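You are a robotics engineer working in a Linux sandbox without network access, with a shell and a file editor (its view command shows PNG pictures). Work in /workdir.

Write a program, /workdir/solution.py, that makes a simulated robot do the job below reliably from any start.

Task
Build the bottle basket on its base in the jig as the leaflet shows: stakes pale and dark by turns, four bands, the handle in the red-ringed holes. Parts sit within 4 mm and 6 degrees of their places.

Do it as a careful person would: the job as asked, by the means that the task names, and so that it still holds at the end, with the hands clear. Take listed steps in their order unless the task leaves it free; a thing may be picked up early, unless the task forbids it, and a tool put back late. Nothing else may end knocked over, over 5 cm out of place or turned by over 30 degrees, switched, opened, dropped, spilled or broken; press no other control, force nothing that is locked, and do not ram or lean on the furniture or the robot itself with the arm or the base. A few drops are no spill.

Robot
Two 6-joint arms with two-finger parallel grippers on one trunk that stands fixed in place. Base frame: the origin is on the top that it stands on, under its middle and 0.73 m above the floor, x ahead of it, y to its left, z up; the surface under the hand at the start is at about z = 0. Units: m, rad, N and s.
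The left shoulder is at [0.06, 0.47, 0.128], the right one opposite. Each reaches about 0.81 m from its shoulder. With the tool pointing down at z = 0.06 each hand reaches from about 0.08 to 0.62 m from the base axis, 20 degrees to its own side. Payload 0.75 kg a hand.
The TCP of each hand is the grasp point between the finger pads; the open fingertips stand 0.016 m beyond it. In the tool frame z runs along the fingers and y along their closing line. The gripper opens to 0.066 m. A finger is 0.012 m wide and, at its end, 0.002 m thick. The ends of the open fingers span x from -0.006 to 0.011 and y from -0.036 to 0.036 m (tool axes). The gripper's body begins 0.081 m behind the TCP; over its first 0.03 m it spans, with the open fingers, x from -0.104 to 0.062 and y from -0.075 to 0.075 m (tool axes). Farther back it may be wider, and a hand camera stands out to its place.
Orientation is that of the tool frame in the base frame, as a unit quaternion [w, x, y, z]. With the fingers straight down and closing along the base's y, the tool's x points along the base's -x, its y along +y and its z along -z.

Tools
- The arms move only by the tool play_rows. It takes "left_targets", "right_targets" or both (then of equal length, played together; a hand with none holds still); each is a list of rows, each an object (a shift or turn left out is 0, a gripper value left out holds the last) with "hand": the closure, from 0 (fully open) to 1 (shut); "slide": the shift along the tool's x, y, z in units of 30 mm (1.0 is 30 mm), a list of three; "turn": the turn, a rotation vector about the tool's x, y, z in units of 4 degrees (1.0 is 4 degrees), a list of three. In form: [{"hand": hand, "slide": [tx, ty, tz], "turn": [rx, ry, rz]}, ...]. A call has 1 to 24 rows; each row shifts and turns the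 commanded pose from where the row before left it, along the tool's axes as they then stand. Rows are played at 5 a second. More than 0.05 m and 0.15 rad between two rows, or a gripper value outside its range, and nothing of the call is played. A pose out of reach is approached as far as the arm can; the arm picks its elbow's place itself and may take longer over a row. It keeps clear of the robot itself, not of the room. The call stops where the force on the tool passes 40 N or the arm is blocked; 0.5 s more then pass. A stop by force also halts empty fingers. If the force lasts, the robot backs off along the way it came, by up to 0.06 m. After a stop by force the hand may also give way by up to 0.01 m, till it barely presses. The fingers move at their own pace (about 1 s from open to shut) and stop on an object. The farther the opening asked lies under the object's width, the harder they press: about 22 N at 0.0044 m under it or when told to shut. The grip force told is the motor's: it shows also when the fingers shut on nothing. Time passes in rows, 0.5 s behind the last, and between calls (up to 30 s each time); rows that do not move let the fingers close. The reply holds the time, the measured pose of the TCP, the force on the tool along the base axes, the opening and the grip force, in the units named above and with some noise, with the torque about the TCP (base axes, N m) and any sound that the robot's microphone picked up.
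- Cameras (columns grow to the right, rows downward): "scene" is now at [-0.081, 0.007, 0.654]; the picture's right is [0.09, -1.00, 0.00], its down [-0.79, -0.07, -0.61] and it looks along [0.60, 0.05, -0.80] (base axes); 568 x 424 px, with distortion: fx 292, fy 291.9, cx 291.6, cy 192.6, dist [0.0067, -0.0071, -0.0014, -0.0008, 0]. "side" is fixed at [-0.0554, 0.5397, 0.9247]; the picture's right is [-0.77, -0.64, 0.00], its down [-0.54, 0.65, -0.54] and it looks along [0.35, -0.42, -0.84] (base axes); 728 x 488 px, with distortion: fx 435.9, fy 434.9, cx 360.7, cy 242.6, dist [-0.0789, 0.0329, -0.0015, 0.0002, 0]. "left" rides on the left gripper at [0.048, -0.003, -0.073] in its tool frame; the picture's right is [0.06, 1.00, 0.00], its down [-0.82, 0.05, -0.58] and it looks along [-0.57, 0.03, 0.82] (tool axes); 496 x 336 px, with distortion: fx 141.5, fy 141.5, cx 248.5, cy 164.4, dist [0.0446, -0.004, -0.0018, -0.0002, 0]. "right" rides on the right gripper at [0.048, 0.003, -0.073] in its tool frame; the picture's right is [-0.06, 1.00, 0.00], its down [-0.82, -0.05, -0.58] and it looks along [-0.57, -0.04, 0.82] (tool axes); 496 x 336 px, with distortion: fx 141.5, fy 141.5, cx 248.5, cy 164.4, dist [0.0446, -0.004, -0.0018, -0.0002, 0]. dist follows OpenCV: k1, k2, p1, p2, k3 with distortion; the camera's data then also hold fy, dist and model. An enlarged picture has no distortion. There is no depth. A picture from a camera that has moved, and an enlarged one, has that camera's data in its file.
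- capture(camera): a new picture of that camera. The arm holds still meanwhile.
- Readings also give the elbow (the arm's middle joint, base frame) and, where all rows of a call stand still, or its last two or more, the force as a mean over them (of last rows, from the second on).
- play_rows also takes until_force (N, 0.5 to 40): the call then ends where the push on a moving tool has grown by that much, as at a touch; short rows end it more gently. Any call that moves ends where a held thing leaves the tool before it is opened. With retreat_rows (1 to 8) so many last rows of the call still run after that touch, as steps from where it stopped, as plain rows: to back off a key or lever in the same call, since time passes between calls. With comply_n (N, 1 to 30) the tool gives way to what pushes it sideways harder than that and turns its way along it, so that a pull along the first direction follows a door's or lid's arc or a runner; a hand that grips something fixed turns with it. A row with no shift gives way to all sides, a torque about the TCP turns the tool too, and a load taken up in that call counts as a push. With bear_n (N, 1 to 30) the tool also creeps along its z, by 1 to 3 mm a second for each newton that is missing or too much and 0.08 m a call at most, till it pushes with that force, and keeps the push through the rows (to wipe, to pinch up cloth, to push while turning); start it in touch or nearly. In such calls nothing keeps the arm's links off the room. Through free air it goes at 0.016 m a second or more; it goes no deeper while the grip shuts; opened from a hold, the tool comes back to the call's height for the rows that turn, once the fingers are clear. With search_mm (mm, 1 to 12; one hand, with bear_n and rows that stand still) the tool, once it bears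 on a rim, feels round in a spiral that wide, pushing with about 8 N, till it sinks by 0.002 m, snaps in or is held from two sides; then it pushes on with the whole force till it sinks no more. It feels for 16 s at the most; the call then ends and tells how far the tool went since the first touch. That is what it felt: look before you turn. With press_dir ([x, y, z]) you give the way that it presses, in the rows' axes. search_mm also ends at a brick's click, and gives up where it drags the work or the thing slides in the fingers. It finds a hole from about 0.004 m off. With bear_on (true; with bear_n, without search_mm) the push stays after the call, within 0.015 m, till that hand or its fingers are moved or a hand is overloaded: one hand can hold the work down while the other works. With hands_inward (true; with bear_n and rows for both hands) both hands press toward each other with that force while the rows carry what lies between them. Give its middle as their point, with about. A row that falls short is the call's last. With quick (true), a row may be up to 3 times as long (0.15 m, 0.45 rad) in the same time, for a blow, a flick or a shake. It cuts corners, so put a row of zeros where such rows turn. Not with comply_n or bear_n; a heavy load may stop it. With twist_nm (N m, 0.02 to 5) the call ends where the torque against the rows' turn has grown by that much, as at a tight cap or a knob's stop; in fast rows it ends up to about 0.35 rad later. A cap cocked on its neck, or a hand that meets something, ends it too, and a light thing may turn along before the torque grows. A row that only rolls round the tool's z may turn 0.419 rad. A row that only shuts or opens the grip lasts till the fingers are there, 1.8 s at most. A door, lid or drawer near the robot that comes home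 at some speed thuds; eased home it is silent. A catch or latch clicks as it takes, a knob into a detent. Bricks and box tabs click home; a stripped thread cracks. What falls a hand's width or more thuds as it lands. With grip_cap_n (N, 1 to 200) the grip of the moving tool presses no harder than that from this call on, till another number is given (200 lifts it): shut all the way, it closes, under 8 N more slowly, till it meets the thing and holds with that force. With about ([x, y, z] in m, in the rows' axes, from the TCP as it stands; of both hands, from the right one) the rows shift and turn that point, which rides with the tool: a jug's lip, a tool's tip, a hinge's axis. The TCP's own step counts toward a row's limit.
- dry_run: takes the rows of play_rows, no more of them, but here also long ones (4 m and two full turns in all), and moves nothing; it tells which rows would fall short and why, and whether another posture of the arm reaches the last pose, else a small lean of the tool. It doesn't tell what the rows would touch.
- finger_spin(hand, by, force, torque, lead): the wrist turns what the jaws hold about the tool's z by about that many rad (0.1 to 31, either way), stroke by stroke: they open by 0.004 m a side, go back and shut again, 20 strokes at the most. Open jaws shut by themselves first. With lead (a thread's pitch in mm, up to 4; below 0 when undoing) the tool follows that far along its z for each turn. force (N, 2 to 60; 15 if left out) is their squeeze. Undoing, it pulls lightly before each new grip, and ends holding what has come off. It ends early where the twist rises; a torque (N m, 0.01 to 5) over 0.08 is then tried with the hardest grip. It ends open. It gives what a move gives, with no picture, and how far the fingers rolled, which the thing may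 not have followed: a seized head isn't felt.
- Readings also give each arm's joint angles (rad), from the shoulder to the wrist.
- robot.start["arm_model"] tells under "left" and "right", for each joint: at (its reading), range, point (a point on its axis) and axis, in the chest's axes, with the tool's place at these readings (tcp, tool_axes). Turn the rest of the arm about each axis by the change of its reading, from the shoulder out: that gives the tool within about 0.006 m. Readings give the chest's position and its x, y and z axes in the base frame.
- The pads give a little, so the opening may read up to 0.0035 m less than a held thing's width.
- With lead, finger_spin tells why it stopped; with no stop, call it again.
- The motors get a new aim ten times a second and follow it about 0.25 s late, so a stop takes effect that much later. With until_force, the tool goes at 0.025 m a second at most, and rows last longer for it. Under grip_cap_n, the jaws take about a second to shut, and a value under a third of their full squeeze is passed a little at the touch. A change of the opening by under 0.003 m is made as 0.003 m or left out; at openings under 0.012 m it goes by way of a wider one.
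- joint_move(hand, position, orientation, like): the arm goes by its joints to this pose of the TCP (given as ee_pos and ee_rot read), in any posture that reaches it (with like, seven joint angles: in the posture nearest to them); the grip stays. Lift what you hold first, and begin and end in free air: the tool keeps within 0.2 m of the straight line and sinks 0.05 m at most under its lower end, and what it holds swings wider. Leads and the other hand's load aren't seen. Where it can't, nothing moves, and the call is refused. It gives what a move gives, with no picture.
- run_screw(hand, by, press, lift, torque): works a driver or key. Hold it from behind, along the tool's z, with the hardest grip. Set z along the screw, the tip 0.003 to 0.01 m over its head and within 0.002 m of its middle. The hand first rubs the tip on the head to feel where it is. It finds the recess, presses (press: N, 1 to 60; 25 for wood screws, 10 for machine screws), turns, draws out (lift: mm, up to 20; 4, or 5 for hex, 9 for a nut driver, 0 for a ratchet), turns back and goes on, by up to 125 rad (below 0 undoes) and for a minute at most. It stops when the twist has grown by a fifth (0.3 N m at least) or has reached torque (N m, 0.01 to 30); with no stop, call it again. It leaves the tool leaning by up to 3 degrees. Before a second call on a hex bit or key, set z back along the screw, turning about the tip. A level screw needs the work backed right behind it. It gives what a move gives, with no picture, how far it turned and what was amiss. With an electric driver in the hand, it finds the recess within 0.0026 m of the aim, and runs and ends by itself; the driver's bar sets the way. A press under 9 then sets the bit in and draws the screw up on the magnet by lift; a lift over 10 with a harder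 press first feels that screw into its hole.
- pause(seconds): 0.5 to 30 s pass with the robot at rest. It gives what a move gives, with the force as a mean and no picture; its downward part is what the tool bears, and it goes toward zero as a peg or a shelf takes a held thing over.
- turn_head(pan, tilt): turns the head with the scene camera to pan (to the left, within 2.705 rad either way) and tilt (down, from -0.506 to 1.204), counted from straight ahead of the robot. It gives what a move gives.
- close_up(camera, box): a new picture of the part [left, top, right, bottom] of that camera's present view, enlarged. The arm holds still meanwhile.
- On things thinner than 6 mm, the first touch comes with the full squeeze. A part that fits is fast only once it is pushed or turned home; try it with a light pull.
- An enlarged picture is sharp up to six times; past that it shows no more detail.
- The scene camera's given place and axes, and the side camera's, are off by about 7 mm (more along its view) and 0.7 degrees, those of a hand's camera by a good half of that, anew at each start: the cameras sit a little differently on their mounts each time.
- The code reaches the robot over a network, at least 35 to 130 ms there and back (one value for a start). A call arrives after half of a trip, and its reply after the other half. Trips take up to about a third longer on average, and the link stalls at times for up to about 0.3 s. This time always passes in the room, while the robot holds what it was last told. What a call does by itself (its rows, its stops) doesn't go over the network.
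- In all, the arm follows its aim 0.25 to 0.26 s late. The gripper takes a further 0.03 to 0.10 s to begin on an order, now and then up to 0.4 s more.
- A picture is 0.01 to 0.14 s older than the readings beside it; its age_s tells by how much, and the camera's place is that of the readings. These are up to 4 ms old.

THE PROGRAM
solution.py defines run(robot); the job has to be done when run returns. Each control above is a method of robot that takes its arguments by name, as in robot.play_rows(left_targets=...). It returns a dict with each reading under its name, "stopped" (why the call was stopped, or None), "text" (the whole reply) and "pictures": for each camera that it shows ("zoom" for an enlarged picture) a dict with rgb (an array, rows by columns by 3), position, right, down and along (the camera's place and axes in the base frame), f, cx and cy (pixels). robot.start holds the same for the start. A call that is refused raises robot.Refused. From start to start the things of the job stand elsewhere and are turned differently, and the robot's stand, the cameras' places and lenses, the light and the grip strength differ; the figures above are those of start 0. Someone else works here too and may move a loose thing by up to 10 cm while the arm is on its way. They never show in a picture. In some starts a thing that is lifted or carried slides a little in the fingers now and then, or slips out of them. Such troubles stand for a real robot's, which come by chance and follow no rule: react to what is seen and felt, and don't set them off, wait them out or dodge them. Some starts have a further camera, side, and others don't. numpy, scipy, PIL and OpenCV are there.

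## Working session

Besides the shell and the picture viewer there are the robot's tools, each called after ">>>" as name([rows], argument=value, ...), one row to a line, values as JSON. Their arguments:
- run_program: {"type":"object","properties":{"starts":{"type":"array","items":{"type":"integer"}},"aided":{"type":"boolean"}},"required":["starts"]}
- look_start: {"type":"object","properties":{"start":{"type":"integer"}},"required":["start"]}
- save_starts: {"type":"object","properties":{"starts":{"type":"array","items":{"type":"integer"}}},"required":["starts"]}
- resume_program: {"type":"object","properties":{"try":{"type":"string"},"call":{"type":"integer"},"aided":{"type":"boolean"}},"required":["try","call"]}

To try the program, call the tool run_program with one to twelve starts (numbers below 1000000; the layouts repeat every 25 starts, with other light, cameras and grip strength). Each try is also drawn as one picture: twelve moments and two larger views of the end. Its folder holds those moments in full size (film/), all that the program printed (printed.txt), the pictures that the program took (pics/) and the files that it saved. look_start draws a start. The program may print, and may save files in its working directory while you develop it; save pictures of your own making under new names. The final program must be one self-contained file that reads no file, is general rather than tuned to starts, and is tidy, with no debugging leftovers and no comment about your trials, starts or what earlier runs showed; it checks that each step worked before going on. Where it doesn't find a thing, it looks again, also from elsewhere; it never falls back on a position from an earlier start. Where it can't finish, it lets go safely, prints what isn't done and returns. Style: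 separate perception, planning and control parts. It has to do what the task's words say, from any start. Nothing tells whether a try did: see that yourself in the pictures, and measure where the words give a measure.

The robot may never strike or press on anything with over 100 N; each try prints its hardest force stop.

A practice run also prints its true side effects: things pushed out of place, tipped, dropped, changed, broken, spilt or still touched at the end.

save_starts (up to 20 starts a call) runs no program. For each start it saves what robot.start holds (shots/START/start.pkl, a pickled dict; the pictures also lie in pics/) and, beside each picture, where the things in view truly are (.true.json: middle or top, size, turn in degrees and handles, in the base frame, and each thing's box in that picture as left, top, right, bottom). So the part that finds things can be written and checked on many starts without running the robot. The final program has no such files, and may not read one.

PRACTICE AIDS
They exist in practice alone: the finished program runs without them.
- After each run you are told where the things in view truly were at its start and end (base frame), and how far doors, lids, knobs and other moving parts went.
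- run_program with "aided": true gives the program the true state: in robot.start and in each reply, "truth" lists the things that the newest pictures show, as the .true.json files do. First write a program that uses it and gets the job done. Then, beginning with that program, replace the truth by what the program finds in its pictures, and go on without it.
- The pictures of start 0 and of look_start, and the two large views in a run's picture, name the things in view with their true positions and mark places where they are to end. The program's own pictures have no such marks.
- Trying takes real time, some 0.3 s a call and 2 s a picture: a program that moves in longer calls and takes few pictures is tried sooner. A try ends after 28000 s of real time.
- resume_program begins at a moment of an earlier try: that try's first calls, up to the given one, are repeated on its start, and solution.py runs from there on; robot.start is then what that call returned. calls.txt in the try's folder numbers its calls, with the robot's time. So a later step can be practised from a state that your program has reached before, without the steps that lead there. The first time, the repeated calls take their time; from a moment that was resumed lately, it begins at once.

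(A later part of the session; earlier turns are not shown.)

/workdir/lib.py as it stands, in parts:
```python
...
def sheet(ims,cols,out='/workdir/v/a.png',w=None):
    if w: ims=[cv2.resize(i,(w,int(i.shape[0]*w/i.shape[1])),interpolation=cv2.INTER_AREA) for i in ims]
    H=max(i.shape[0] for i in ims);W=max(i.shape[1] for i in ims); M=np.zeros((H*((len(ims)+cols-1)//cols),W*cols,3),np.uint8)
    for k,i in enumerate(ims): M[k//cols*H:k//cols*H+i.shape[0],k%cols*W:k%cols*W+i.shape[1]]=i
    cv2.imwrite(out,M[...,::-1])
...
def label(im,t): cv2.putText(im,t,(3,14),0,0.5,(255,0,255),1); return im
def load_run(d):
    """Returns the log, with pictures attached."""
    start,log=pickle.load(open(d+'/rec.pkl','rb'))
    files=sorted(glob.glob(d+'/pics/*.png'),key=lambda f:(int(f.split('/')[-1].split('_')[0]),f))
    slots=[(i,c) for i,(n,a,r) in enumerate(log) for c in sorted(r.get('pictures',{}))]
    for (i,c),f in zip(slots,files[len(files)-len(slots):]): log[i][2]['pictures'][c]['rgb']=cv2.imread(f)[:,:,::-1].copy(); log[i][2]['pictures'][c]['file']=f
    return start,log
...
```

>>> run_program(starts=[22,47,72,97], aided=true)

```text
start 22: the program ran to its end; ended at 894 s after 816 calls; force stops 0; side effects: none; picture: runs/041_start22/film.png
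truly, at the start (base frame, m): pale stake middle [0.4, 0.161, 0.069], turned -90.0 degrees; pale stake middle [0.44, 0.161, 0.069], turned -90.0 degrees; pale stake middle [0.4, 0.127, 0.069], turned -90.0 degrees; pale stake middle [0.44, 0.127, 0.069], turned -90.0 degrees; pale stake middle [0.4, 0.093, 0.069], turned -90.0 degrees; pale stake middle [0.441, 0.092, 0.069], turned -90.0 degrees; pale stake middle [0.399, 0.058, 0.069], turned -90.0 degrees; pale stake middle [0.44, 0.059, 0.069], turned -90.0 degrees; dark stake middle [0.4, -0.241, 0.069], turned -90.0 degrees; dark stake middle [0.44, -0.241, 0.069], turned -90.0 degrees; dark stake middle [0.4, -0.275, 0.069], turned -90.0 degrees; dark stake middle [0.44, -0.275, 0.069], turned -90.0 degrees; dark stake middle [0.4, -0.309, 0.069], turned -90.0 degrees; dark stake middle [0.44, -0.309, 0.069], turned -90.0 degrees; black woven band middle [0.166, -0.256, 0.012], turned -106.0 degrees; striped woven band middle [0.37, 0.291, 0.012], turned 3.0 degrees
truly, at the end (base frame, m): pale stake middle [0.331, -0.142, 0.073], turned -67.0 degrees; pale stake middle [0.301, -0.112, 0.073], turned -122.0 degrees; pale stake middle [0.409, -0.068, 0.073], turned -74.0 degrees; pale stake middle [0.376, -0.034, 0.073], turned -103.0 degrees; pale stake middle [0.409, -0.112, 0.073], turned -122.0 degrees; pale stake middle [0.302, -0.068, 0.073], turned -80.0 degrees; pale stake middle [0.351, 0.101, 0.004], turned -12.0 degrees; pale stake middle [0.377, -0.143, 0.073], turned -113.0 degrees; dark stake middle [0.314, -0.049, 0.073], turned -73.0 degrees; dark stake middle [0.314, -0.131, 0.073], turned -69.0 degrees; dark stake middle [0.413, -0.09, 0.073], turned -58.0 degrees; dark stake middle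 [0.297, -0.09, 0.073], turned -55.0 degrees; dark stake middle [0.396, -0.049, 0.073], turned -22.0 degrees; dark stake middle [0.396, -0.131, 0.073], turned -79.0 degrees; black woven band middle [0.166, -0.256, 0.012], turned -106.0 degrees; striped woven band middle [0.37, 0.291, 0.012], turned 3.0 degrees
Trying again, because the pale stake is not seen clearly in the fingers.
Trying again, because a pale stake could not be gripped.
Trying again, because a pale stake could not be gripped.
Stopped because a pale stake could not be gripped. Not done: pale stakes, black band, striped band, striped band, red band, handle, checking the handle.

AGAIN=19 MISS=4 TROUBLE=3 calls 816

start 47: the program ran to its end; ended at 1222 s after 1123 calls; force stops 0; side effects: none; picture: runs/041_start47/film.png
truly, at the start (base frame, m): pale stake middle [0.4, 0.161, 0.069], turned -90.0 degrees; pale stake middle [0.44, 0.161, 0.069], turned -90.0 degrees; pale stake middle [0.4, 0.127, 0.069], turned -90.0 degrees; pale stake middle [0.44, 0.127, 0.069], turned -90.0 degrees; pale stake middle [0.4, 0.093, 0.069], turned -90.0 degrees; pale stake middle [0.441, 0.092, 0.069], turned -90.0 degrees; pale stake middle [0.399, 0.058, 0.069], turned -90.0 degrees; pale stake middle [0.44, 0.059, 0.069], turned -90.0 degrees; dark stake middle [0.4, -0.241, 0.069], turned -90.0 degrees; dark stake middle [0.44, -0.241, 0.069], turned -90.0 degrees; dark stake middle [0.4, -0.275, 0.069], turned -90.0 degrees; dark stake middle [0.44, -0.275, 0.069], turned -90.0 degrees; dark stake middle [0.4, -0.309, 0.069], turned -90.0 degrees; dark stake middle [0.44, -0.309, 0.069], turned -90.0 degrees; black woven band middle [0.166, -0.256, 0.012], turned -106.0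 degrees; striped woven band middle [0.37, 0.291, 0.012], turned 3.0 degrees
truly, at the end (base frame, m): pale stake middle [0.409, -0.112, 0.073], turned -91.0 degrees; pale stake middle [0.408, -0.068, 0.073], turned -106.0 degrees; pale stake middle [0.332, -0.141, 0.073], turned -85.0 degrees; pale stake middle [0.302, -0.112, 0.073], turned -121.0 degrees; pale stake middle [0.377, -0.143, 0.073], turned -70.0 degrees; pale stake middle [0.377, -0.036, 0.073], turned -103.0 degrees; pale stake middle [0.301, -0.068, 0.073], turned -54.0 degrees; pale stake middle [0.334, -0.038, 0.073], turned -112.0 degrees; dark stake middle [0.314, -0.049, 0.073], turned -71.0 degrees; dark stake middle [0.313, -0.128, 0.073], turned -63.0 degrees; dark stake middle [0.412, -0.088, 0.073], turned -66.0 degrees; dark stake middle [0.297, -0.09, 0.073], turned -51.0 degrees; dark stake middle [0.396, -0.049, 0.073], turned -24.0 degrees; dark stake middle [0.396, -0.131, 0.073], turned -77.0 degrees; black woven band middle [0.356, -0.09, 0.038], turned 121.0 degrees; striped woven band middle [0.354, -0.091, 0.062], turned 26.0 degrees
Trying again, because the pale stake is not seen clearly in the fingers.
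Trying again, because the pale stake is not seen clearly in the fingers.
The basket is built.

AGAIN=22 TROUBLE=2 MISS=3 nudge=4 crown=2 calls 1123

start 72: the program ran to its end; ended at 831 s after 748 calls; force stops 0; side effects: none; picture: runs/041_start72/film.png
truly, at the start (base frame, m): pale stake middle [0.4, 0.161, 0.069], turned -90.0 degrees; pale stake middle [0.44, 0.161, 0.069], turned -90.0 degrees; pale stake middle [0.4, 0.127, 0.069], turned -90.0 degrees; pale stake middle [0.44, 0.127, 0.069], turned -90.0 degrees; pale stake middle [0.4, 0.093, 0.069], turned -90.0 degrees; pale stake middle [0.441, 0.092, 0.069], turned -90.0 degrees; pale stake middle [0.399, 0.058, 0.069], turned -90.0 degrees; pale stake middle [0.44, 0.059, 0.069], turned -90.0 degrees; dark stake middle [0.4, -0.241, 0.069], turned -90.0 degrees; dark stake middle [0.44, -0.241, 0.069], turned -90.0 degrees; dark stake middle [0.4, -0.275, 0.069], turned -90.0 degrees; dark stake middle [0.44, -0.275, 0.069], turned -90.0 degrees; dark stake middle [0.4, -0.309, 0.069], turned -90.0 degrees; dark stake middle [0.44, -0.309, 0.069], turned -90.0 degrees; black woven band middle [0.166, -0.256, 0.012], turned -106.0 degrees; striped woven band middle [0.37, 0.292, 0.012], turned 3.0 degrees
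truly, at the end (base frame, m): pale stake middle [0.333, -0.143, 0.073], turned -74.0 degrees; pale stake middle [0.301, -0.112, 0.073], turned -121.0 degrees; pale stake middle [0.408, -0.068, 0.073], turned -73.0 degrees; pale stake middle [0.377, -0.036, 0.073], turned -101.0 degrees; pale stake middle [0.409, -0.112, 0.073], turned -116.0 degrees; pale stake middle [0.303, -0.068, 0.073], turned -78.0 degrees; pale stake middle [0.386, 0.08, 0.027], turned 111.0 degrees; pale stake middle [0.377, -0.143, 0.073], turned -93.0 degrees; dark stake middle [0.314, -0.049, 0.073], turned -73.0 degrees; dark stake middle [0.314, -0.131, 0.073], turned -71.0 degrees; dark stake middle [0.413, -0.089, 0.073], turned -58.0 degrees; dark stake middle [0.297, -0.09, 0.073], turned -49.0 degrees; dark stake middle [0.398, -0.048, 0.073], turned -54.0 degrees; dark stake middle [0.396, -0.131, 0.073], turned -84.0 degrees; black woven band middle [0.166, -0.256, 0.012], turned -106.0 degrees; striped woven band middle [0.37, 0.292, 0.012], turned 3.0 degrees
Trying again, because the pale stake is not seen clearly in the fingers.
Trying again, because a pale stake could not be gripped.
Trying again, because a pale stake could not be gripped.
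Stopped because a pale stake could not be gripped. Not done: pale stakes, black band, striped band, striped band, red band, handle, checking the handle.

AGAIN=16 TROUBLE=3 calls 748

start 97: the program ran to its end; ended at 1089 s after 937 calls; force stops 0; side effects: none; picture: runs/041_start97/film.png
truly, at the start (base frame, m): pale stake middle [0.4, 0.161, 0.069], turned -90.0 degrees; pale stake middle [0.44, 0.161, 0.069], turned -90.0 degrees; pale stake middle [0.4, 0.127, 0.069], turned -90.0 degrees; pale stake middle [0.44, 0.127, 0.069], turned -90.0 degrees; pale stake middle [0.4, 0.093, 0.069], turned -90.0 degrees; pale stake middle [0.441, 0.092, 0.069], turned -90.0 degrees; pale stake middle [0.399, 0.058, 0.069], turned -90.0 degrees; pale stake middle [0.44, 0.059, 0.069], turned -90.0 degrees; dark stake middle [0.4, -0.241, 0.069], turned -90.0 degrees; dark stake middle [0.44, -0.241, 0.069], turned -90.0 degrees; dark stake middle [0.4, -0.275, 0.069], turned -90.0 degrees; dark stake middle [0.44, -0.275, 0.069], turned -90.0 degrees; dark stake middle [0.4, -0.309, 0.069], turned -90.0 degrees; dark stake middle [0.44, -0.309, 0.069], turned -90.0 degrees; black woven band middle [0.166, -0.256, 0.012], turned -106.0 degrees; striped woven band middle [0.37, 0.292, 0.012], turned 3.0 degrees
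truly, at the end (base frame, m): pale stake middle [0.408, -0.109, 0.073], turned -86.0 degrees; pale stake middle [0.408, -0.068, 0.073], turned -105.0 degrees; pale stake middle [0.334, -0.143, 0.073], turned -99.0 degrees; pale stake middle [0.379, -0.039, 0.073], turned -97.0 degrees; pale stake middle [0.302, -0.112, 0.073], turned -118.0 degrees; pale stake middle [0.302, -0.067, 0.073], turned -78.0 degrees; pale stake middle [0.334, -0.037, 0.073], turned -46.0 degrees; pale stake middle [0.378, -0.143, 0.073], turned -114.0 degrees; dark stake middle [0.314, -0.048, 0.073], turned -74.0 degrees; dark stake middle [0.314, -0.129, 0.073], turned -83.0 degrees; dark stake middle [0.412, -0.087, 0.073], turned -85.0 degrees; dark stake middle [0.297, -0.089, 0.073], turned -32.0 degrees; dark stake middle [0.395, -0.05, 0.073], turned -25.0 degrees; dark stake middle [0.397, -0.13, 0.073], turned -89.0 degrees; black woven band middle [0.355, -0.09, 0.038], turned 130.0 degrees; striped woven band middle [0.354, -0.09, 0.062], turned 33.0 degrees
Trying again, because the pale stake is not seen clearly in the fingers.
The basket is built.

AGAIN=19 TROUBLE=1 nudge=1 MISS=1 crown=2 calls 937
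```

```bash
cd /workdir && for s in 22 47 72 97; do echo "== $s"; grep -E -A9 -m1 "pale (9|11|7) " runs/041_start$s/notes.txt | sed -E 's/\([0-9]+ [0-9.]+\) //g' | cut -c1-1000; done | head -c 16000
```

```text
== 22
308 pale 9 right 28 racked [0.5 7.8 -0.4] [0.46 0.42] 1.48 op 5.80 held [-0.0 -0.1 -0.8 -0.3 -1.1 -0.8] [0.56 0.41 0.12] 0.59 AGAIN held [-0.0 -0.1 -1.0 -0.2 -0.9 -1.0] [0.56 0.45 0.18] 0.60 AGAIN held [-0.2 0.1 -2.9 0.1 -1.1 -2.9] [0.50 0.44 0.16] 1.57 AGAIN held [-0.0 -0.2 -1.0 -0.2 -1.1 -1.0] [0.52 0.43 0.14] 0.72 AGAIN held [-0.0 -0.1 -0.8 -0.2 -0.9 -0.8] [0.55 0.46 0.13] 0.58 AGAIN TROUBLE 337 the pale stake is not seen clearly in the fingers
lu 344 [-0.9 -0.5 2.8] [1.4 -1.0 0.1] [4.0 -0.9 0.2] lu 361 [-1.0 -0.7 3.5] [1.8 -0.5 -0.0] lu 367 [-1.6 0.3 5.4] [3.1 -0.6 0.2] lu 383 [-1.5 -0.7 3.9] [0.9 -0.7 -0.1] [3.3 -0.7 -0.2] lu 390 [-0.6 1.0 4.1] [2.2 1.3 -0.4] lu 406 [-0.6 -0.8 5.8] [0.3 -0.7 -0.3] [3.0 -0.5 -0.4] lu 423 [-0.2 -0.3 4.2] [0.6 -0.6 -0.5] [1.9 -0.9 -0.5] lu 430 [-0.8 0.4 8.7] [-0.2 0.4 -0.2] [3.4 0.0 -0.6] lu 437 [-0.3 -0.3 6.8] [0.5 -0.2 -0.8] [2.3 0.1 -1.0] lu 449 [-1.5 0.6 1.2] [0.6 1.1 -1.2] [3.2 0.9 -1.2] lu 456 [-1.6 -0.4 3.8] [0.3 -0.7 -1.4] [3.7 -0.9 -1.5] lu 468 [-0.8 -0.4 5.4] [0.3 -0.8 -1.9] [2.5 -0.7 -2.0] lu 475 [-0.8 -0.2 5.3] [1.3 -0.1 -0.7] [4.2 -0.1 -2.3] 
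482 pale 9 right 34 racked [0.9 -2.7 -0.3] [0.48 0.47] 1.68 op 5.40 held [-0.3 -0.2 -0.9 1.6 0.1 -0.9] [0.65 0.40 0.32] 1.68 AGAIN held [0.0 -0.2 0.4 -0.0 -0.0 0.4] [0.69 0.45 0.16] 0.21 AGAIN held [-0.4 0.2 -1.0 1.6 0.0 -1.0] [0.60 0.39 0.32] 2.11 lu 510 [-0.6 -0.2 5.4] [0.1 0.6 -2.9] [0.2 1.5 -6.9] slid [1.0] [0.64] 
516 pale 11 right 37 racked [2.5 2.7 -0.3] [0.34 0.35] 4.79 op 5.80 held [-0.2 -0.4 -0.4 0.5 0.2 -0.4] [0.71 0.44 0.27] 2.52 AGAIN held [-0.1 -0.4 -0.9 0.1 -0.4 -0.9] [0.69 0.46 0.21] 0.45 AGAIN held [0.1 -0.4 -0.5 -1.1 -0.3 -0.5] [0.72 0.44 0.35] 1.94 lu 544 [-1.4 0.5 4.9] [0.4 0.2 -4.2] [0.6 0.4 -9.0] slid [-0.0] [0.65] 
550 pale 7 left 37 racked [5.5 0.5 -0.0] [0.40 0.58] 0.33 op 5.40 held [0.2 0.1 0.4 -1.3 0.7 0.5] [0.55 0.53 0.41] 0.96 lu 584 [-0.5 1.0 5.3] [0.4 -0.5 -2.9] [-0.2 -0.1 -8.2] slid [0.1] [0.49] 
590 pale 13 left 31 racked [1.9 0.5 0.1] [0.38 0.62] 0.52 op 5.80 held [-0.1 0.1 0.2 0.4 0.2 0.2] [0.68 0.66 0.48] 0.42 lu 637 [0.2 0.7 9.7] [-0.7 0.5 -2.8] [-0.1 0.6 -6.2] slid [-0.2] [0.66] 
643 pale 5 left 28 racked [1.2 0.3 0.1] [0.50 0.60] 0.46 op 5.80 held [-0.3 0.1 0.3 1.7 -0.4 0.3] [0.63 0.70 0.52] 1.05 AGAIN held [-0.3 0.1 0.2 1.5 -0.6 0.3] [0.65 0.64 0.62] 0.80 lu 668 [-1.0 -0.1 3.8] [-0.5 0.4 -0.5] [0.7 0.7 -0.3] back [0.7 0.7 -0.3] MISS
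    held [0.2 -0.0 -0.1 -1.1 -0.2 -0.1] [0.65 0.71 0.53] 1.07 lu 689 [-0.7 1.0 5.7] [0.3 1.7 -0.2] [0.5 0.8 -7.3] [0.9 1.0 -9.5] slid [0.1] [0.47] 
696 pale 15 left 25 racked [0.5 0.3 0.0] [0.49 0.62] 0.18 op 5.80 held [-0.2 -0.0 0.1 1.0 -0.2 0.1] [0.69 0.60 0.43] 0.94 lu 733 [0.4 -0.6 6.6] [1.2 -1.3 -0.5] [4.6 -1.0 -0.8] back [4.6 -1.0 -0.7] MISS
    held [0.4 0.2 -0.1 -2.1 -0.4 -0.1] [0.62 0.66 0.49] 0.85 AGAIN held [0.4 -0.0 0.0 -2.1 -0.4 0.0] [0.65 0.59 0.64] 1.15 lu 747 [-1.1 -0.4 6.4] [-0.3 1.7 -0.9] [-1.2 0.3 -10.0] slid [-0.6] [0.64] 
== 47
307 pale 9 right 28 racked [-1.5 1.6 -0.5] [0.38 0.47] 2.61 op 5.40 held [-0.0 0.0 0.0 0.0 0.1 0.0] [0.53 0.42 0.11] 0.15 AGAIN held [-0.0 -0.2 0.4 0.0 0.2 0.4] [0.59 0.41 0.25] 1.13 AGAIN held [-0.0 -0.1 0.0 0.0 0.2 0.0] [0.55 0.39 0.08] 0.51 AGAIN held [0.0 -0.0 0.1 -0.0 0.1 0.1] [0.58 0.41 0.10] 0.25 AGAIN held [0.0 -0.2 0.1 0.0 0.2 0.1] [0.59 0.43 0.28] 0.40 AGAIN TROUBLE 336 the pale stake is not seen clearly in the fingers
lu 348 [0.3 0.6 6.1] [-1.5 -1.3 -0.9] [-2.0 -1.7 -8.9] 
355 pale 9 right 34 racked [1.5 -0.1 -0.3] [0.49 0.52] 2.00 op 5.40 held [-0.1 -0.0 -1.1 0.1 -0.0 -1.1] [0.71 0.38 0.06] 0.48 AGAIN held [-0.1 -0.0 -1.0 0.1 -0.2 -1.0] [0.74 0.41 0.17] 0.96 AGAIN held [-0.0 0.0 -1.0 0.1 0.0 -1.0] [0.64 0.38 0.21] 0.47 AGAIN held [-0.0 -0.1 -0.4 0.0 -0.0 -0.4] [0.66 0.35 0.21] 0.14 AGAIN held [-0.1 0.0 -1.2 0.1 -0.1 -1.2] [0.69 0.40 0.18] 0.40 AGAIN TROUBLE 384 the pale stake is not seen clearly in the fingers
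lu 391 [-0.9 0.6 4.3] [-2.0 0.9 -4.5] [-1.9 1.2 -8.5] 
398 pale 9 right 40 racked [-0.0 0.0 0.0] [0.44 0.68] 0.44 op 5.40 held [-0.0 -0.6 -0.5 0.1 0.2 -0.5] [0.74 0.37 0.28] 0.88 AGAIN held [-0.0 -0.4 -0.5 0.0 0.1 -0.5] [0.71 0.41 0.14] 0.40 AGAIN held [-0.4 -0.9 -0.3 1.2 0.9 -0.2] [0.69 0.37 0.32] 3.49 lu 431 [-1.5 -0.4 3.5] [0.4 -0.5 -2.9] [-0.5 -0.1 -7.4] slid [-0.7] [0.72] 
437 pale 11 left 40 racked [3.7 -0.2 -0.2] [0.43 0.52] 0.73 op 5.40 held [0.2 0.3 0.8 -1.1 -0.1 0.8] [0.58 0.61 0.51] 0.67 lu 470 [-1.6 0.7 6.9] [0.8 -0.2 0.6] [0.9 0.3 -2.9] back [1.0 0.3 -2.9] MISS
    held [-0.2 -0.1 -0.5 1.2 -0.1 -0.5] [0.59 0.60 0.60] 0.71 lu 481 [-1.5 0.4 3.7] [0.4 0.0 -4.2] [0.4 1.4 -6.5] [-0.0 1.9 -9.5] slid [0.2] [0.62] 
488 pale 7 left 37 racked [1.5 -0.4 -0.4] [0.41 0.56] 1.46 op 5.60 held [0.2 0.1 0.8 -1.3 -0.4 0.8] [0.59 0.67 0.53] 0.52 lu 515 [-1.4 -0.3 4.3] [-0.1 -0.0 -2.9] [-0.5 0.4 -8.6] slid [-1.1] [0.59] 
521 pale 13 left 31 racked [-0.3 0.4 -0.0] [0.49 0.59] 0.12 op 5.60 held [0.0 -0.1 0.2 -0.1 0.3 0.2] [0.59 0.62 0.50] 0.80 lu 553 [0.0 -0.1 8.0] [0.8 -0.2 -2.6] [-0.4 0.1 -8.2] slid [0.3] [0.52] 
559 pale 5 left 28 racked [-0.7 0.2 -0.0] [0.48 0.62] 0.57 op 5.60 held [-0.1 -0.1 0.1 0.5 0.1 0.1] [0.63 0.69 0.51] 0.40 lu 581 [-0.1 0.1 5.6] [-0.2 0.4 -5.0] [0.1 0.5 -7.3] slid [0.5] [0.44] 
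== 72
286 pale 9 right 28 racked [-0.4 8.5 0.0] [0.49 0.47] 1.74 op 5.60 held [-0.0 -0.2 -0.9 0.0 -1.5 -0.8] [0.60 0.46 0.22] 0.76 AGAIN held [-0.0 -0.2 -0.5 -0.0 -1.4 -0.5] [0.59 0.50 0.27] 0.65 AGAIN held [-0.0 -0.1 -0.6 -0.0 -1.5 -0.6] [0.58 0.45 0.26] 0.73 AGAIN held [-0.0 -0.2 -0.6 -0.0 -1.4 -0.6] [0.61 0.49 0.17] 0.83 AGAIN held [-0.0 -0.1 -0.6 -0.0 -1.4 -0.6] [0.56 0.50 0.14] 0.82 AGAIN TROUBLE 315 the pale stake is not seen clearly in the fingers
lu 322 [-0.7 -0.3 4.6] [-0.4 0.1 -0.6] [2.2 -0.3 -0.4] lu 334 [-0.7 0.5 1.8] [0.0 0.6 -0.7] [2.1 0.4 -0.6] lu 341 [-1.3 -0.6 5.5] [2.0 -0.6 -0.6] [5.5 -0.6 -0.8] lu 348 [-1.3 -0.3 3.9] [1.4 -0.1 -1.1] [4.2 0.0 -1.1] lu 360 [-1.0 1.0 8.0] [0.7 0.2 -1.2] [4.1 0.3 -1.2] lu 367 [0.2 -0.0 7.1] [3.1 -1.4 -1.5] lu 373 [-0.4 -0.7 6.0] [1.3 -1.5 -1.9] [4.5 -1.1 -2.1] lu 400 [-1.0 0.2 5.9] [1.4 0.1 -2.2] [3.8 -0.5 -2.8] lu 417 [-0.8 0.6 2.9] [0.6 0.8 -2.7] [1.6 0.5 -2.7] lu 434 [-1.1 -0.2 4.8] [-0.1 -0.2 -3.0] [2.8 -0.1 -3.4] lu 446 [-0.1 -0.8 5.5] [-0.5 0.2 -5.3] [0.1 1.2 -7.6] 
453 pale 9 right 31 racked [0.5 -3.4 0.0] [0.51 0.52] 0.94 op 5.60 held [-0.1 -0.2 0.1 0.4 -0.0 0.1] [0.62 0.46 0.33] 0.49 lu 485 [-0.6 0.0 3.8] [-0.7 -0.6 -4.6] [-0.6 -0.8 -9.2] slid [-0.6] [0.56] 
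491 pale 11 right 37 racked [-5.9 1.8 0.0] [0.45 0.41] 1.89 op 5.60 held [-0.1 0.0 0.8 -0.1 -3.0 0.9] [0.59 0.51 0.18] 3.27 AGAIN held [-0.2 -0.0 0.6 0.0 -3.0 0.6] [0.56 0.55 0.27] 3.63 AGAIN held [-1.1 0.1 1.0 6.2 -2.9 1.2] [0.55 0.49 0.32] 2.61 AGAIN held [0.0 -0.4 0.1 -0.2 -2.6 0.1] [0.52 0.50 0.24] 1.20 AGAIN held [-1.3 0.2 0.8 6.8 -3.4 1.2] [0.57 0.54 0.33] 3.78 lu 525 [-0.9 -0.6 5.0] [-1.0 -0.2 -3.3] [-0.9 -0.5 -7.9] slid [-0.2] [0.50] 
531 pale 7 left 37 racked [1.7 3.0 0.1] [0.41 0.53] 1.12 op 5.60 held [0.1 -0.5 -0.7 -0.5 1.5 -0.7] [0.59 0.62 0.38] 1.78 lu 570 [-0.7 1.4 6.7] [-0.0 1.6 -1.2] [1.0 1.2 -4.4] [0.8 0.9 -8.8] slid [-0.1] [0.57] 
577 pale 13 left 31 racked [0.3 1.5 0.0] [0.40 0.62] 0.90 op 5.60 held [-0.2 -0.5 -1.2 1.0 0.9 -1.2] [0.61 0.60 0.45] 1.71 lu 599 [-1.7 0.0 3.3] [0.4 1.6 -2.7] [0.2 0.6 -5.9] [-0.4 0.4 -10.6] slid [-0.3] [0.59] 
606 pale 5 left 28 racked [0.0 1.2 0.0] [0.52 0.59] 0.35 op 5.60 held [-0.1 0.5 -0.7 -0.0 0.4 -0.7] [0.52 0.68 0.47] 1.21 lu 643 [-0.5 0.2 5.0] [-0.3 0.4 -3.2] [-0.2 0.3 -7.0] slid [-1.5] [0.49] 
649 pale 15 left 25 racked [-0.2 0.5 -0.0] [0.47 0.65] 0.31 op 5.60 held [-0.2 0.2 0.1 1.0 0.5 0.1] [0.71 0.59 0.42] 1.21 lu 676 [-0.2 -0.3 6.3] [-0.4 0.2 -3.4] [-0.5 0.5 -7.6] slid [0.2] [0.64] 
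682 pale 3 left 25 racked [2.4 0.4 0.2] [0.50 0.67] 0.68 op 5.60 held [0.3 0.1 -0.6 -1.7 0.7 -0.6] [0.61 0.39 0.31] 1.85 AGAIN held [0.3 0.3 -0.3 -2.1 0.5 -0.3] [0.59 0.34 0.51] 0.97 lu 707 [-1.1 0.5 2.5] [-0.4 -0.7 -3.3] [0.2 -0.5 -6.0] [0.4 -0.5 -10.5] slid [-0.2] [0.55] 
714 pale 1 left 25 racked [0.0 7.0 0.0] [-0.10 0.02] 0.00 racked [0.0 -7.0 0.0] [-0.03 0.09] 0.00 racked [-6.0 7.0 0.0] [-0.02 0.03] 0.00 TROUBLE 724 a pale stake could not be gripped
== 97
271 pale 9 right 28 racked [-2.2 1.7 -0.1] [0.48 0.56] 1.07 op 5.60 held [-0.1 -0.3 0.0 0.3 0.5 0.0] [0.64 0.54 0.27] 0.88 AGAIN held [-0.0 -0.2 0.1 0.2 0.4 0.1] [0.57 0.51 0.21] 0.32 AGAIN held [-0.5 -0.1 0.5 2.8 0.2 0.5] [0.59 0.44 0.38] 1.34 AGAIN held [-0.0 -0.1 0.1 0.2 0.4 0.1] [0.64 0.53 0.29] 0.30 AGAIN held [-0.0 -0.0 0.1 0.1 0.4 0.1] [0.64 0.45 0.28] 0.46 AGAIN TROUBLE 300 the pale stake is not seen clearly in the fingers
lu 307 [-1.7 -0.2 0.6] [-0.7 -0.3 -2.5] [0.0 -0.2 -5.6] [-0.4 0.3 -11.3] 
315 pale 9 right 34 racked [1.9 0.1 -0.3] [0.53 0.56] 1.53 op 5.60 held [-0.3 0.0 0.1 1.5 0.1 0.1] [0.61 0.53 0.40] 0.30 lu 337 [-0.8 0.2 5.1] [-0.4 -0.9 -3.9] [-0.3 -1.3 -8.4] slid [0.2] [0.62] 
343 pale 11 left 40 racked [3.5 0.3 -0.2] [0.45 0.50] 1.50 op 5.40 held [0.3 0.4 0.6 -2.2 0.5 0.7] [0.69 0.69 0.55] 1.80 AGAIN held [0.3 0.3 0.6 -2.0 0.4 0.7] [0.68 0.61 0.66] 0.56 lu 369 [-1.5 0.1 4.8] [-0.9 0.8 -3.4] [-0.8 1.1 -8.1] slid [-0.2] [0.69] 
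375 pale 7 left 40 racked [1.5 0.5 -0.4] [0.46 0.60] 1.45 op 5.60 held [0.2 0.3 0.8 -1.5 -0.5 0.8] [0.71 0.70 0.60] 0.55 lu 397 [-1.2 0.5 1.1] [-0.2 1.1 -2.1] [-0.1 0.5 -4.9] [0.2 0.5 -8.7] slid [-0.5] [0.69] 
404 pale 13 left 31 racked [-0.7 0.2 -0.0] [0.51 0.59] 0.21 op 5.60 held [-0.0 -0.1 0.4 0.3 -0.3 0.4] [0.62 0.62 0.53] 1.10 lu 431 [-1.2 0.5 4.5] [-0.5 1.0 -2.9] [-1.4 0.9 -8.6] slid [-0.1] [0.62] 
437 pale 5 left 28 racked [-0.8 0.3 -0.0] [0.42 0.59] 0.88 op 5.60 held [0.0 -0.1 0.4 -0.0 -0.7 0.4] [0.60 0.73 0.58] 0.43 lu 464 [-1.0 0.9 4.8] [-0.2 0.4 -3.6] [-0.1 -0.4 -8.2] slid [1.2] [0.56] 
470 pale 15 left 25 racked [-0.3 0.2 -0.0] [0.52 0.65] 0.33 op 5.60 held [-0.2 0.0 0.3 1.1 -0.0 0.3] [0.61 0.62 0.55] 0.86 lu 492 [-0.8 0.1 5.2] [-0.9 -0.1 -2.6] [-0.5 0.7 -6.7] slid [0.1] [0.62] 
498 pale 3 left 25 racked [1.7 -0.2 0.1] [0.50 0.69] 0.55 op 5.60 held [0.2 -0.1 0.2 -1.0 -0.6 0.3] [0.58 0.49 0.44] 1.72 lu 520 [-0.2 0.3 6.1] [0.1 0.8 -2.6] [-0.0 0.6 -7.9] slid [-0.1] [0.61] 
526 pale 1 left 25 racked [-0.6 9.5 -0.0] [0.50 0.58] 4.50 op 5.70 held [-0.1 0.2 -0.9 0.0 -1.9 -0.9] [0.59 0.66 0.51] 0.90 AGAIN held [-0.1 0.5 -0.8 -0.1 -2.0 -0.7] [0.54 0.56 0.62] 2.18 lu 556 [0.1 0.2 8.2] [-0.2 0.7 -4.6] [-0.3 0.8 -9.7] slid [0.0] [0.56] 
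```

```bash
cd /workdir && cat pk.py; sed -n 1,200p src/32*.py
```

```text
# python3 pk.py run lo hi [cols] [w] : pictures taken in calls lo..hi (several ranges allowed: run:lo:hi ...)
import sys
from lib import *
ims=[]
for a in sys.argv[3:]:
    d,lo,hi=a.split(':'); start,log=load_run('runs/'+d)
    for i in range(int(lo),min(int(hi)+1,len(log))):
        if log[i][0] in('close_up','capture'):
            for c,p in log[i][2].get('pictures',{}).items(): ims.append(label(p['rgb'].copy(),'%s %d'%(d[-7:],i)))
print(len(ims)); sheet(ims,int(sys.argv[1]),w=int(sys.argv[2]))


# ======================================================================================
# Perception: rods (stakes and the handle's legs)
# ======================================================================================

CLEAR = 0.3                     # the least score of an edge that is believed


@dataclass
class Sighting:
    """A point of a part, given in the part's frame, was seen to lie on a plane."""
    point: np.ndarray
    through: np.ndarray
    normal: np.ndarray
    noise: float


def fit_part(guess, spread, pivot, sightings):
    """The pose near the guess that best explains the sightings, and the misfit in sigmas.

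    The spread tells how far the part may be shifted and turned about the pivot, in its own frame.
    """
    def frame(x):
        return guess @ pose(pivot) @ small_pose(x) @ pose(-pivot)

    def errors(x):
        moved = frame(x)
        return np.r_[x / spread, [(apply(moved, s.point) - s.through) @ s.normal / s.noise for s in sightings]]

    fit = least_squares(errors, np.zeros(6), x_scale=0.001)
    return frame(fit.x), float(np.linalg.norm(fit.fun))


def slopes(view, grid, axis, step):
    """The change of log colour per millimetre along one axis of a grid of points."""
    image = np.log(view.colours(grid) + 12)
    return ndimage.gaussian_filter1d(image, 0.00025 / step, axis=axis, order=1) * 0.001 / step


def edge_score(slope):
    """From 0 for no edge towards 1 for a strong one."""
    strength = np.linalg.norm(slope, axis=-1)
    return strength / (strength + 0.2)


def ticks_within(reach, step):
    return np.arange(-round(reach / step), round(reach / step) + 1) * step


def sight_rod(view, frame, line, slack, step=0.0001):
    """Traces a rod along points of its axis, whose two ends may each be off by their slack.

    Returns the sightings of these ends and how clearly both flanks showed, from 0 to 1.
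    """
    points = apply(frame, line)
    across = unit(np.cross(np.gradient(points, axis=0), points - view.eye))
    shown = view.shows(points, margin=3)
    if shown.mean() < 0.35:
        return [], 0.0
    shares = np.linspace(0, 1, len(line))[shown]
    offsets = ticks_within(max(slack) + STAKE_RADIUS + 0.001, step)
    strip = points[shown, None] + offsets[:, None] * across[shown, None]
    edges = edge_score(slopes(view, strip, 1, step))
    width = round(STAKE_RADIUS / step)
    one, other = np.roll(edges, width, axis=1), np.roll(edges, -width, axis=1)
    flanks = (one + other + 2 * np.minimum(one, other)) / 4 - 0.5 * edges - 0.5 * greenness(view.colours(strip))
    first, last = np.meshgrid(*[ticks_within(s, step) for s in slack], indexing="ij")
    columns = np.round((first[..., None] + shares * (last - first)[..., None] - offsets[0]) / step)
    score = flanks[np.arange(len(shares)), columns.astype(int)].mean(-1)
    best = np.unravel_index(score.argmax(), score.shape)
    seen = points + np.linspace(first[best], last[best], len(line))[:, None] * across
    normals = unit(np.cross(np.gradient(seen, axis=0), seen - view.eye))
    return [Sighting(line[k], view.eye, normals[k], 0.0002) for k in (0, -1)], float(score[best])


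def end_outline(sine):
    """Points and normals round a rod's tapered end, whose axis meets the view at this sine."""
    cosine = np.sqrt(max(1 - sine * sine, 0.01))
    angles = np.linspace(-np.pi / 2, np.pi / 2, 61)
    normals = np.stack([np.cos(angles), np.sin(angles)], axis=1)
    ellipse = unit(normals * (cosine, 1)) * (cosine, 1)
    rings = np.array([(STAKE_RADIUS - TAPER_WIDTH) * ellipse, STAKE_RADIUS * ellipse - (TAPER_LENGTH * sine, 0)])
    points = rings[(rings * normals).sum(-1).argmax(0), np.arange(len(angles))]
    points = np.vstack([points[0] - (0.002, 0), points, points[-1] - (0.002, 0)])
    lengths = np.r_[0, np.cumsum(np.linalg.norm(np.diff(points, axis=0), axis=1) + 1e-9)]
    stations = np.linspace(0, lengths[-1], 33)
    points = np.stack([np.interp(stations, lengths, column) for column in points.T], axis=1)
    return points, unit(np.gradient(points, axis=0))[:, ::-1] * (1, -1)


def sight_end(view, frame, end, outward, slack, step=0.0001):
    """Finds a rod's end, which may be off by its slack along and across the rod.

    Returns its sightings and how clearly it showed.
    """
    centre, axis = apply(frame, end), frame[:3, :3] @ outward
    ray = unit(centre - view.eye)
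    across = unit(np.cross(axis, ray))
    along = np.cross(ray, across)
    lengths, widths = ticks_within(slack[0] + 0.012, step), ticks_within(slack[1] + STAKE_RADIUS + 0.001, step)
    grid = centre + lengths[:, None, None] * along + widths[:, None] * across
    lengthwise, crosswise = slopes(view, grid, 0, step), slopes(view, grid, 1, step)
    shifts = np.array(list(itertools.product(*[ticks_within(s, step) for s in slack])))

    colours = view.colours(grid)
    tint, shade = redness(colours), np.log(colours + 12)

    def cells(points):
        found = np.round((shifts[:, None] + points - (lengths[0], widths[0])) / step).astype(int)
        return found[..., 0], found[..., 1]

    def edges_at(points, normals):
        where = cells(points)
        return edge_score(lengthwise[where] * normals[:, :1] + crosswise[where] * normals[:, 1:])

    inside = np.stack([np.arange(-0.011, -0.004, 0.0003), np.zeros(24)], axis=1)
    taper = np.array(list(itertools.product(np.linspace(-0.003, 0, 5), (-0.001, 0, 0.001))))
    before, beyond = (shade[cells(taper + (by, 0))].mean(1) for by in (-0.001, 0.006))
    contrast = np.linalg.norm(before - beyond, axis=1)
    score = edges_at(*end_outline(axis @ along)).mean(1) - 2 * np.maximum(0.24 - contrast, 0) \
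        - 0.5 * edges_at(inside, np.tile([1.0, 0.0], (len(inside), 1))).max(1) \
        - np.clip(np.abs(tint[cells(taper)] - tint[cells(inside[:8])].mean(1, keepdims=True)) - 0.08, 0, 0.3).mean(1) \
        - 0.04 * (shifts[:, 0] / slack[0]) ** 2
    places = centre + shifts @ np.array([along, across])
    score[~view.shows(places + 0.002 * along)] = 0.0
    seen = unit(places[score.argmax()] - view.eye)
    return [Sighting(end, view.eye, unit(np.cross(seen, way)), 0.0003) for way in (along, across)], float(score.max())


@dataclass
class Rod:
    """A stretch of a part's rod that a picture may show."""
    line: np.ndarray
    slack: tuple

    def sight(self, view, frame):
        return sight_rod(view, frame, self.line, self.slack)


@dataclass
class End:
    """An end of a part's rod that a picture may show."""
    point: np.ndarray
    outward: np.ndarray
    slack: tuple

    def sight(self, view, frame):
        return sight_end(view, frame, self.point, self.outward, self.slack)


@dataclass
class Measurement:
    frame: np.ndarray
    scores: np.ndarray          # how clearly each feature showed
    misfit: float               # in sigmas

    def shows(self, features=slice(None)):
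        return bool((self.scores[features] > CLEAR).all() and self.misfit < 7)


def measure_part(guess, spread, looks, pivot=np.zeros(3)):
    """Fits a part to its features, one after the other. Each look is (view, features, noise gain)."""
    frame, misfit, sightings, scores = guess, 0.0, [], []
    for view, features, gain in looks:
        for feature in features:
            seen, score = feature.sight(view, frame)
            scores.append(score)
            if score > CLEAR:
                sightings += [Sighting(s.point, s.through, s.normal, gain * s.noise) for s in seen]
                frame, misfit = fit_part(guess, np.asarray(spread), pivot, sightings)
    return Measurement(frame, np.array(scores), misfit)


# A stake's frame lies in its top. The handle's lies in the top of one leg, with x towards the other.
TOP = np.zeros(3)
TIP = -STAKE_LENGTH * UP
CROWN = np.array([HOLE_CIRCLE, 0, HOLE_CIRCLE])
HANDLE_TIPS = np.array([(0, 0, -LEG_LENGTH), (HANDLE_SPAN, 0, -LEG_LENGTH)])


def shaft(upper, lower, x=0.0):
    """Points of a stake's or leg's axis between two depths below its top."""
    return np.linspace((x, 0, -upper), (x, 0, -lower), 40)


def arch(first, last, count=30):
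    """Points of the handle's arch between two angles, in degrees."""
    angles = np.radians(np.linspace(first, last, count))
    return HOLE_CIRCLE * np.stack([1 - np.cos(angles), np.zeros(count), np.sin(angles)], axis=1)


def standing_handle(foot, other_foot):
    """The frame of the handle in its block."""
    return pose(at_height(foot, RACK_FLOOR + LEG_LENGTH), turn(bearing(other_foot - foot) * UP))


SHADES = {
    "dark": lambda colours: -np.log(colours.sum(-1) + 30),
    "pale": lambda colours: 3 * np.log(colours[..., 0] + 30) - 2 * np.log(colours[..., 2] + 30),
```

```bash
cd /workdir && python3 - <<'E'
from lib import *
ims=[]
for d,lo,hi in [('041_start22',308,330),('041_start47',307,326),('041_start72',286,300),('041_start22',550,572)]:
    start,log=load_run('runs/'+d); n=0
    for i in range(lo,hi):
        if log[i][0]=='close_up' and n<3:
            n+=1; ims.append(label(log[i][2]['pictures']['zoom']['rgb'].copy(),'%s %d %s'%(d[-7:],i,log[i][1]['camera'])))
    while len(ims)%3: ims.append(ims[-1]*0)
print(ims[0].shape); sheet(ims,3,w=520)
E
```

```text
(331, 496, 3)
```

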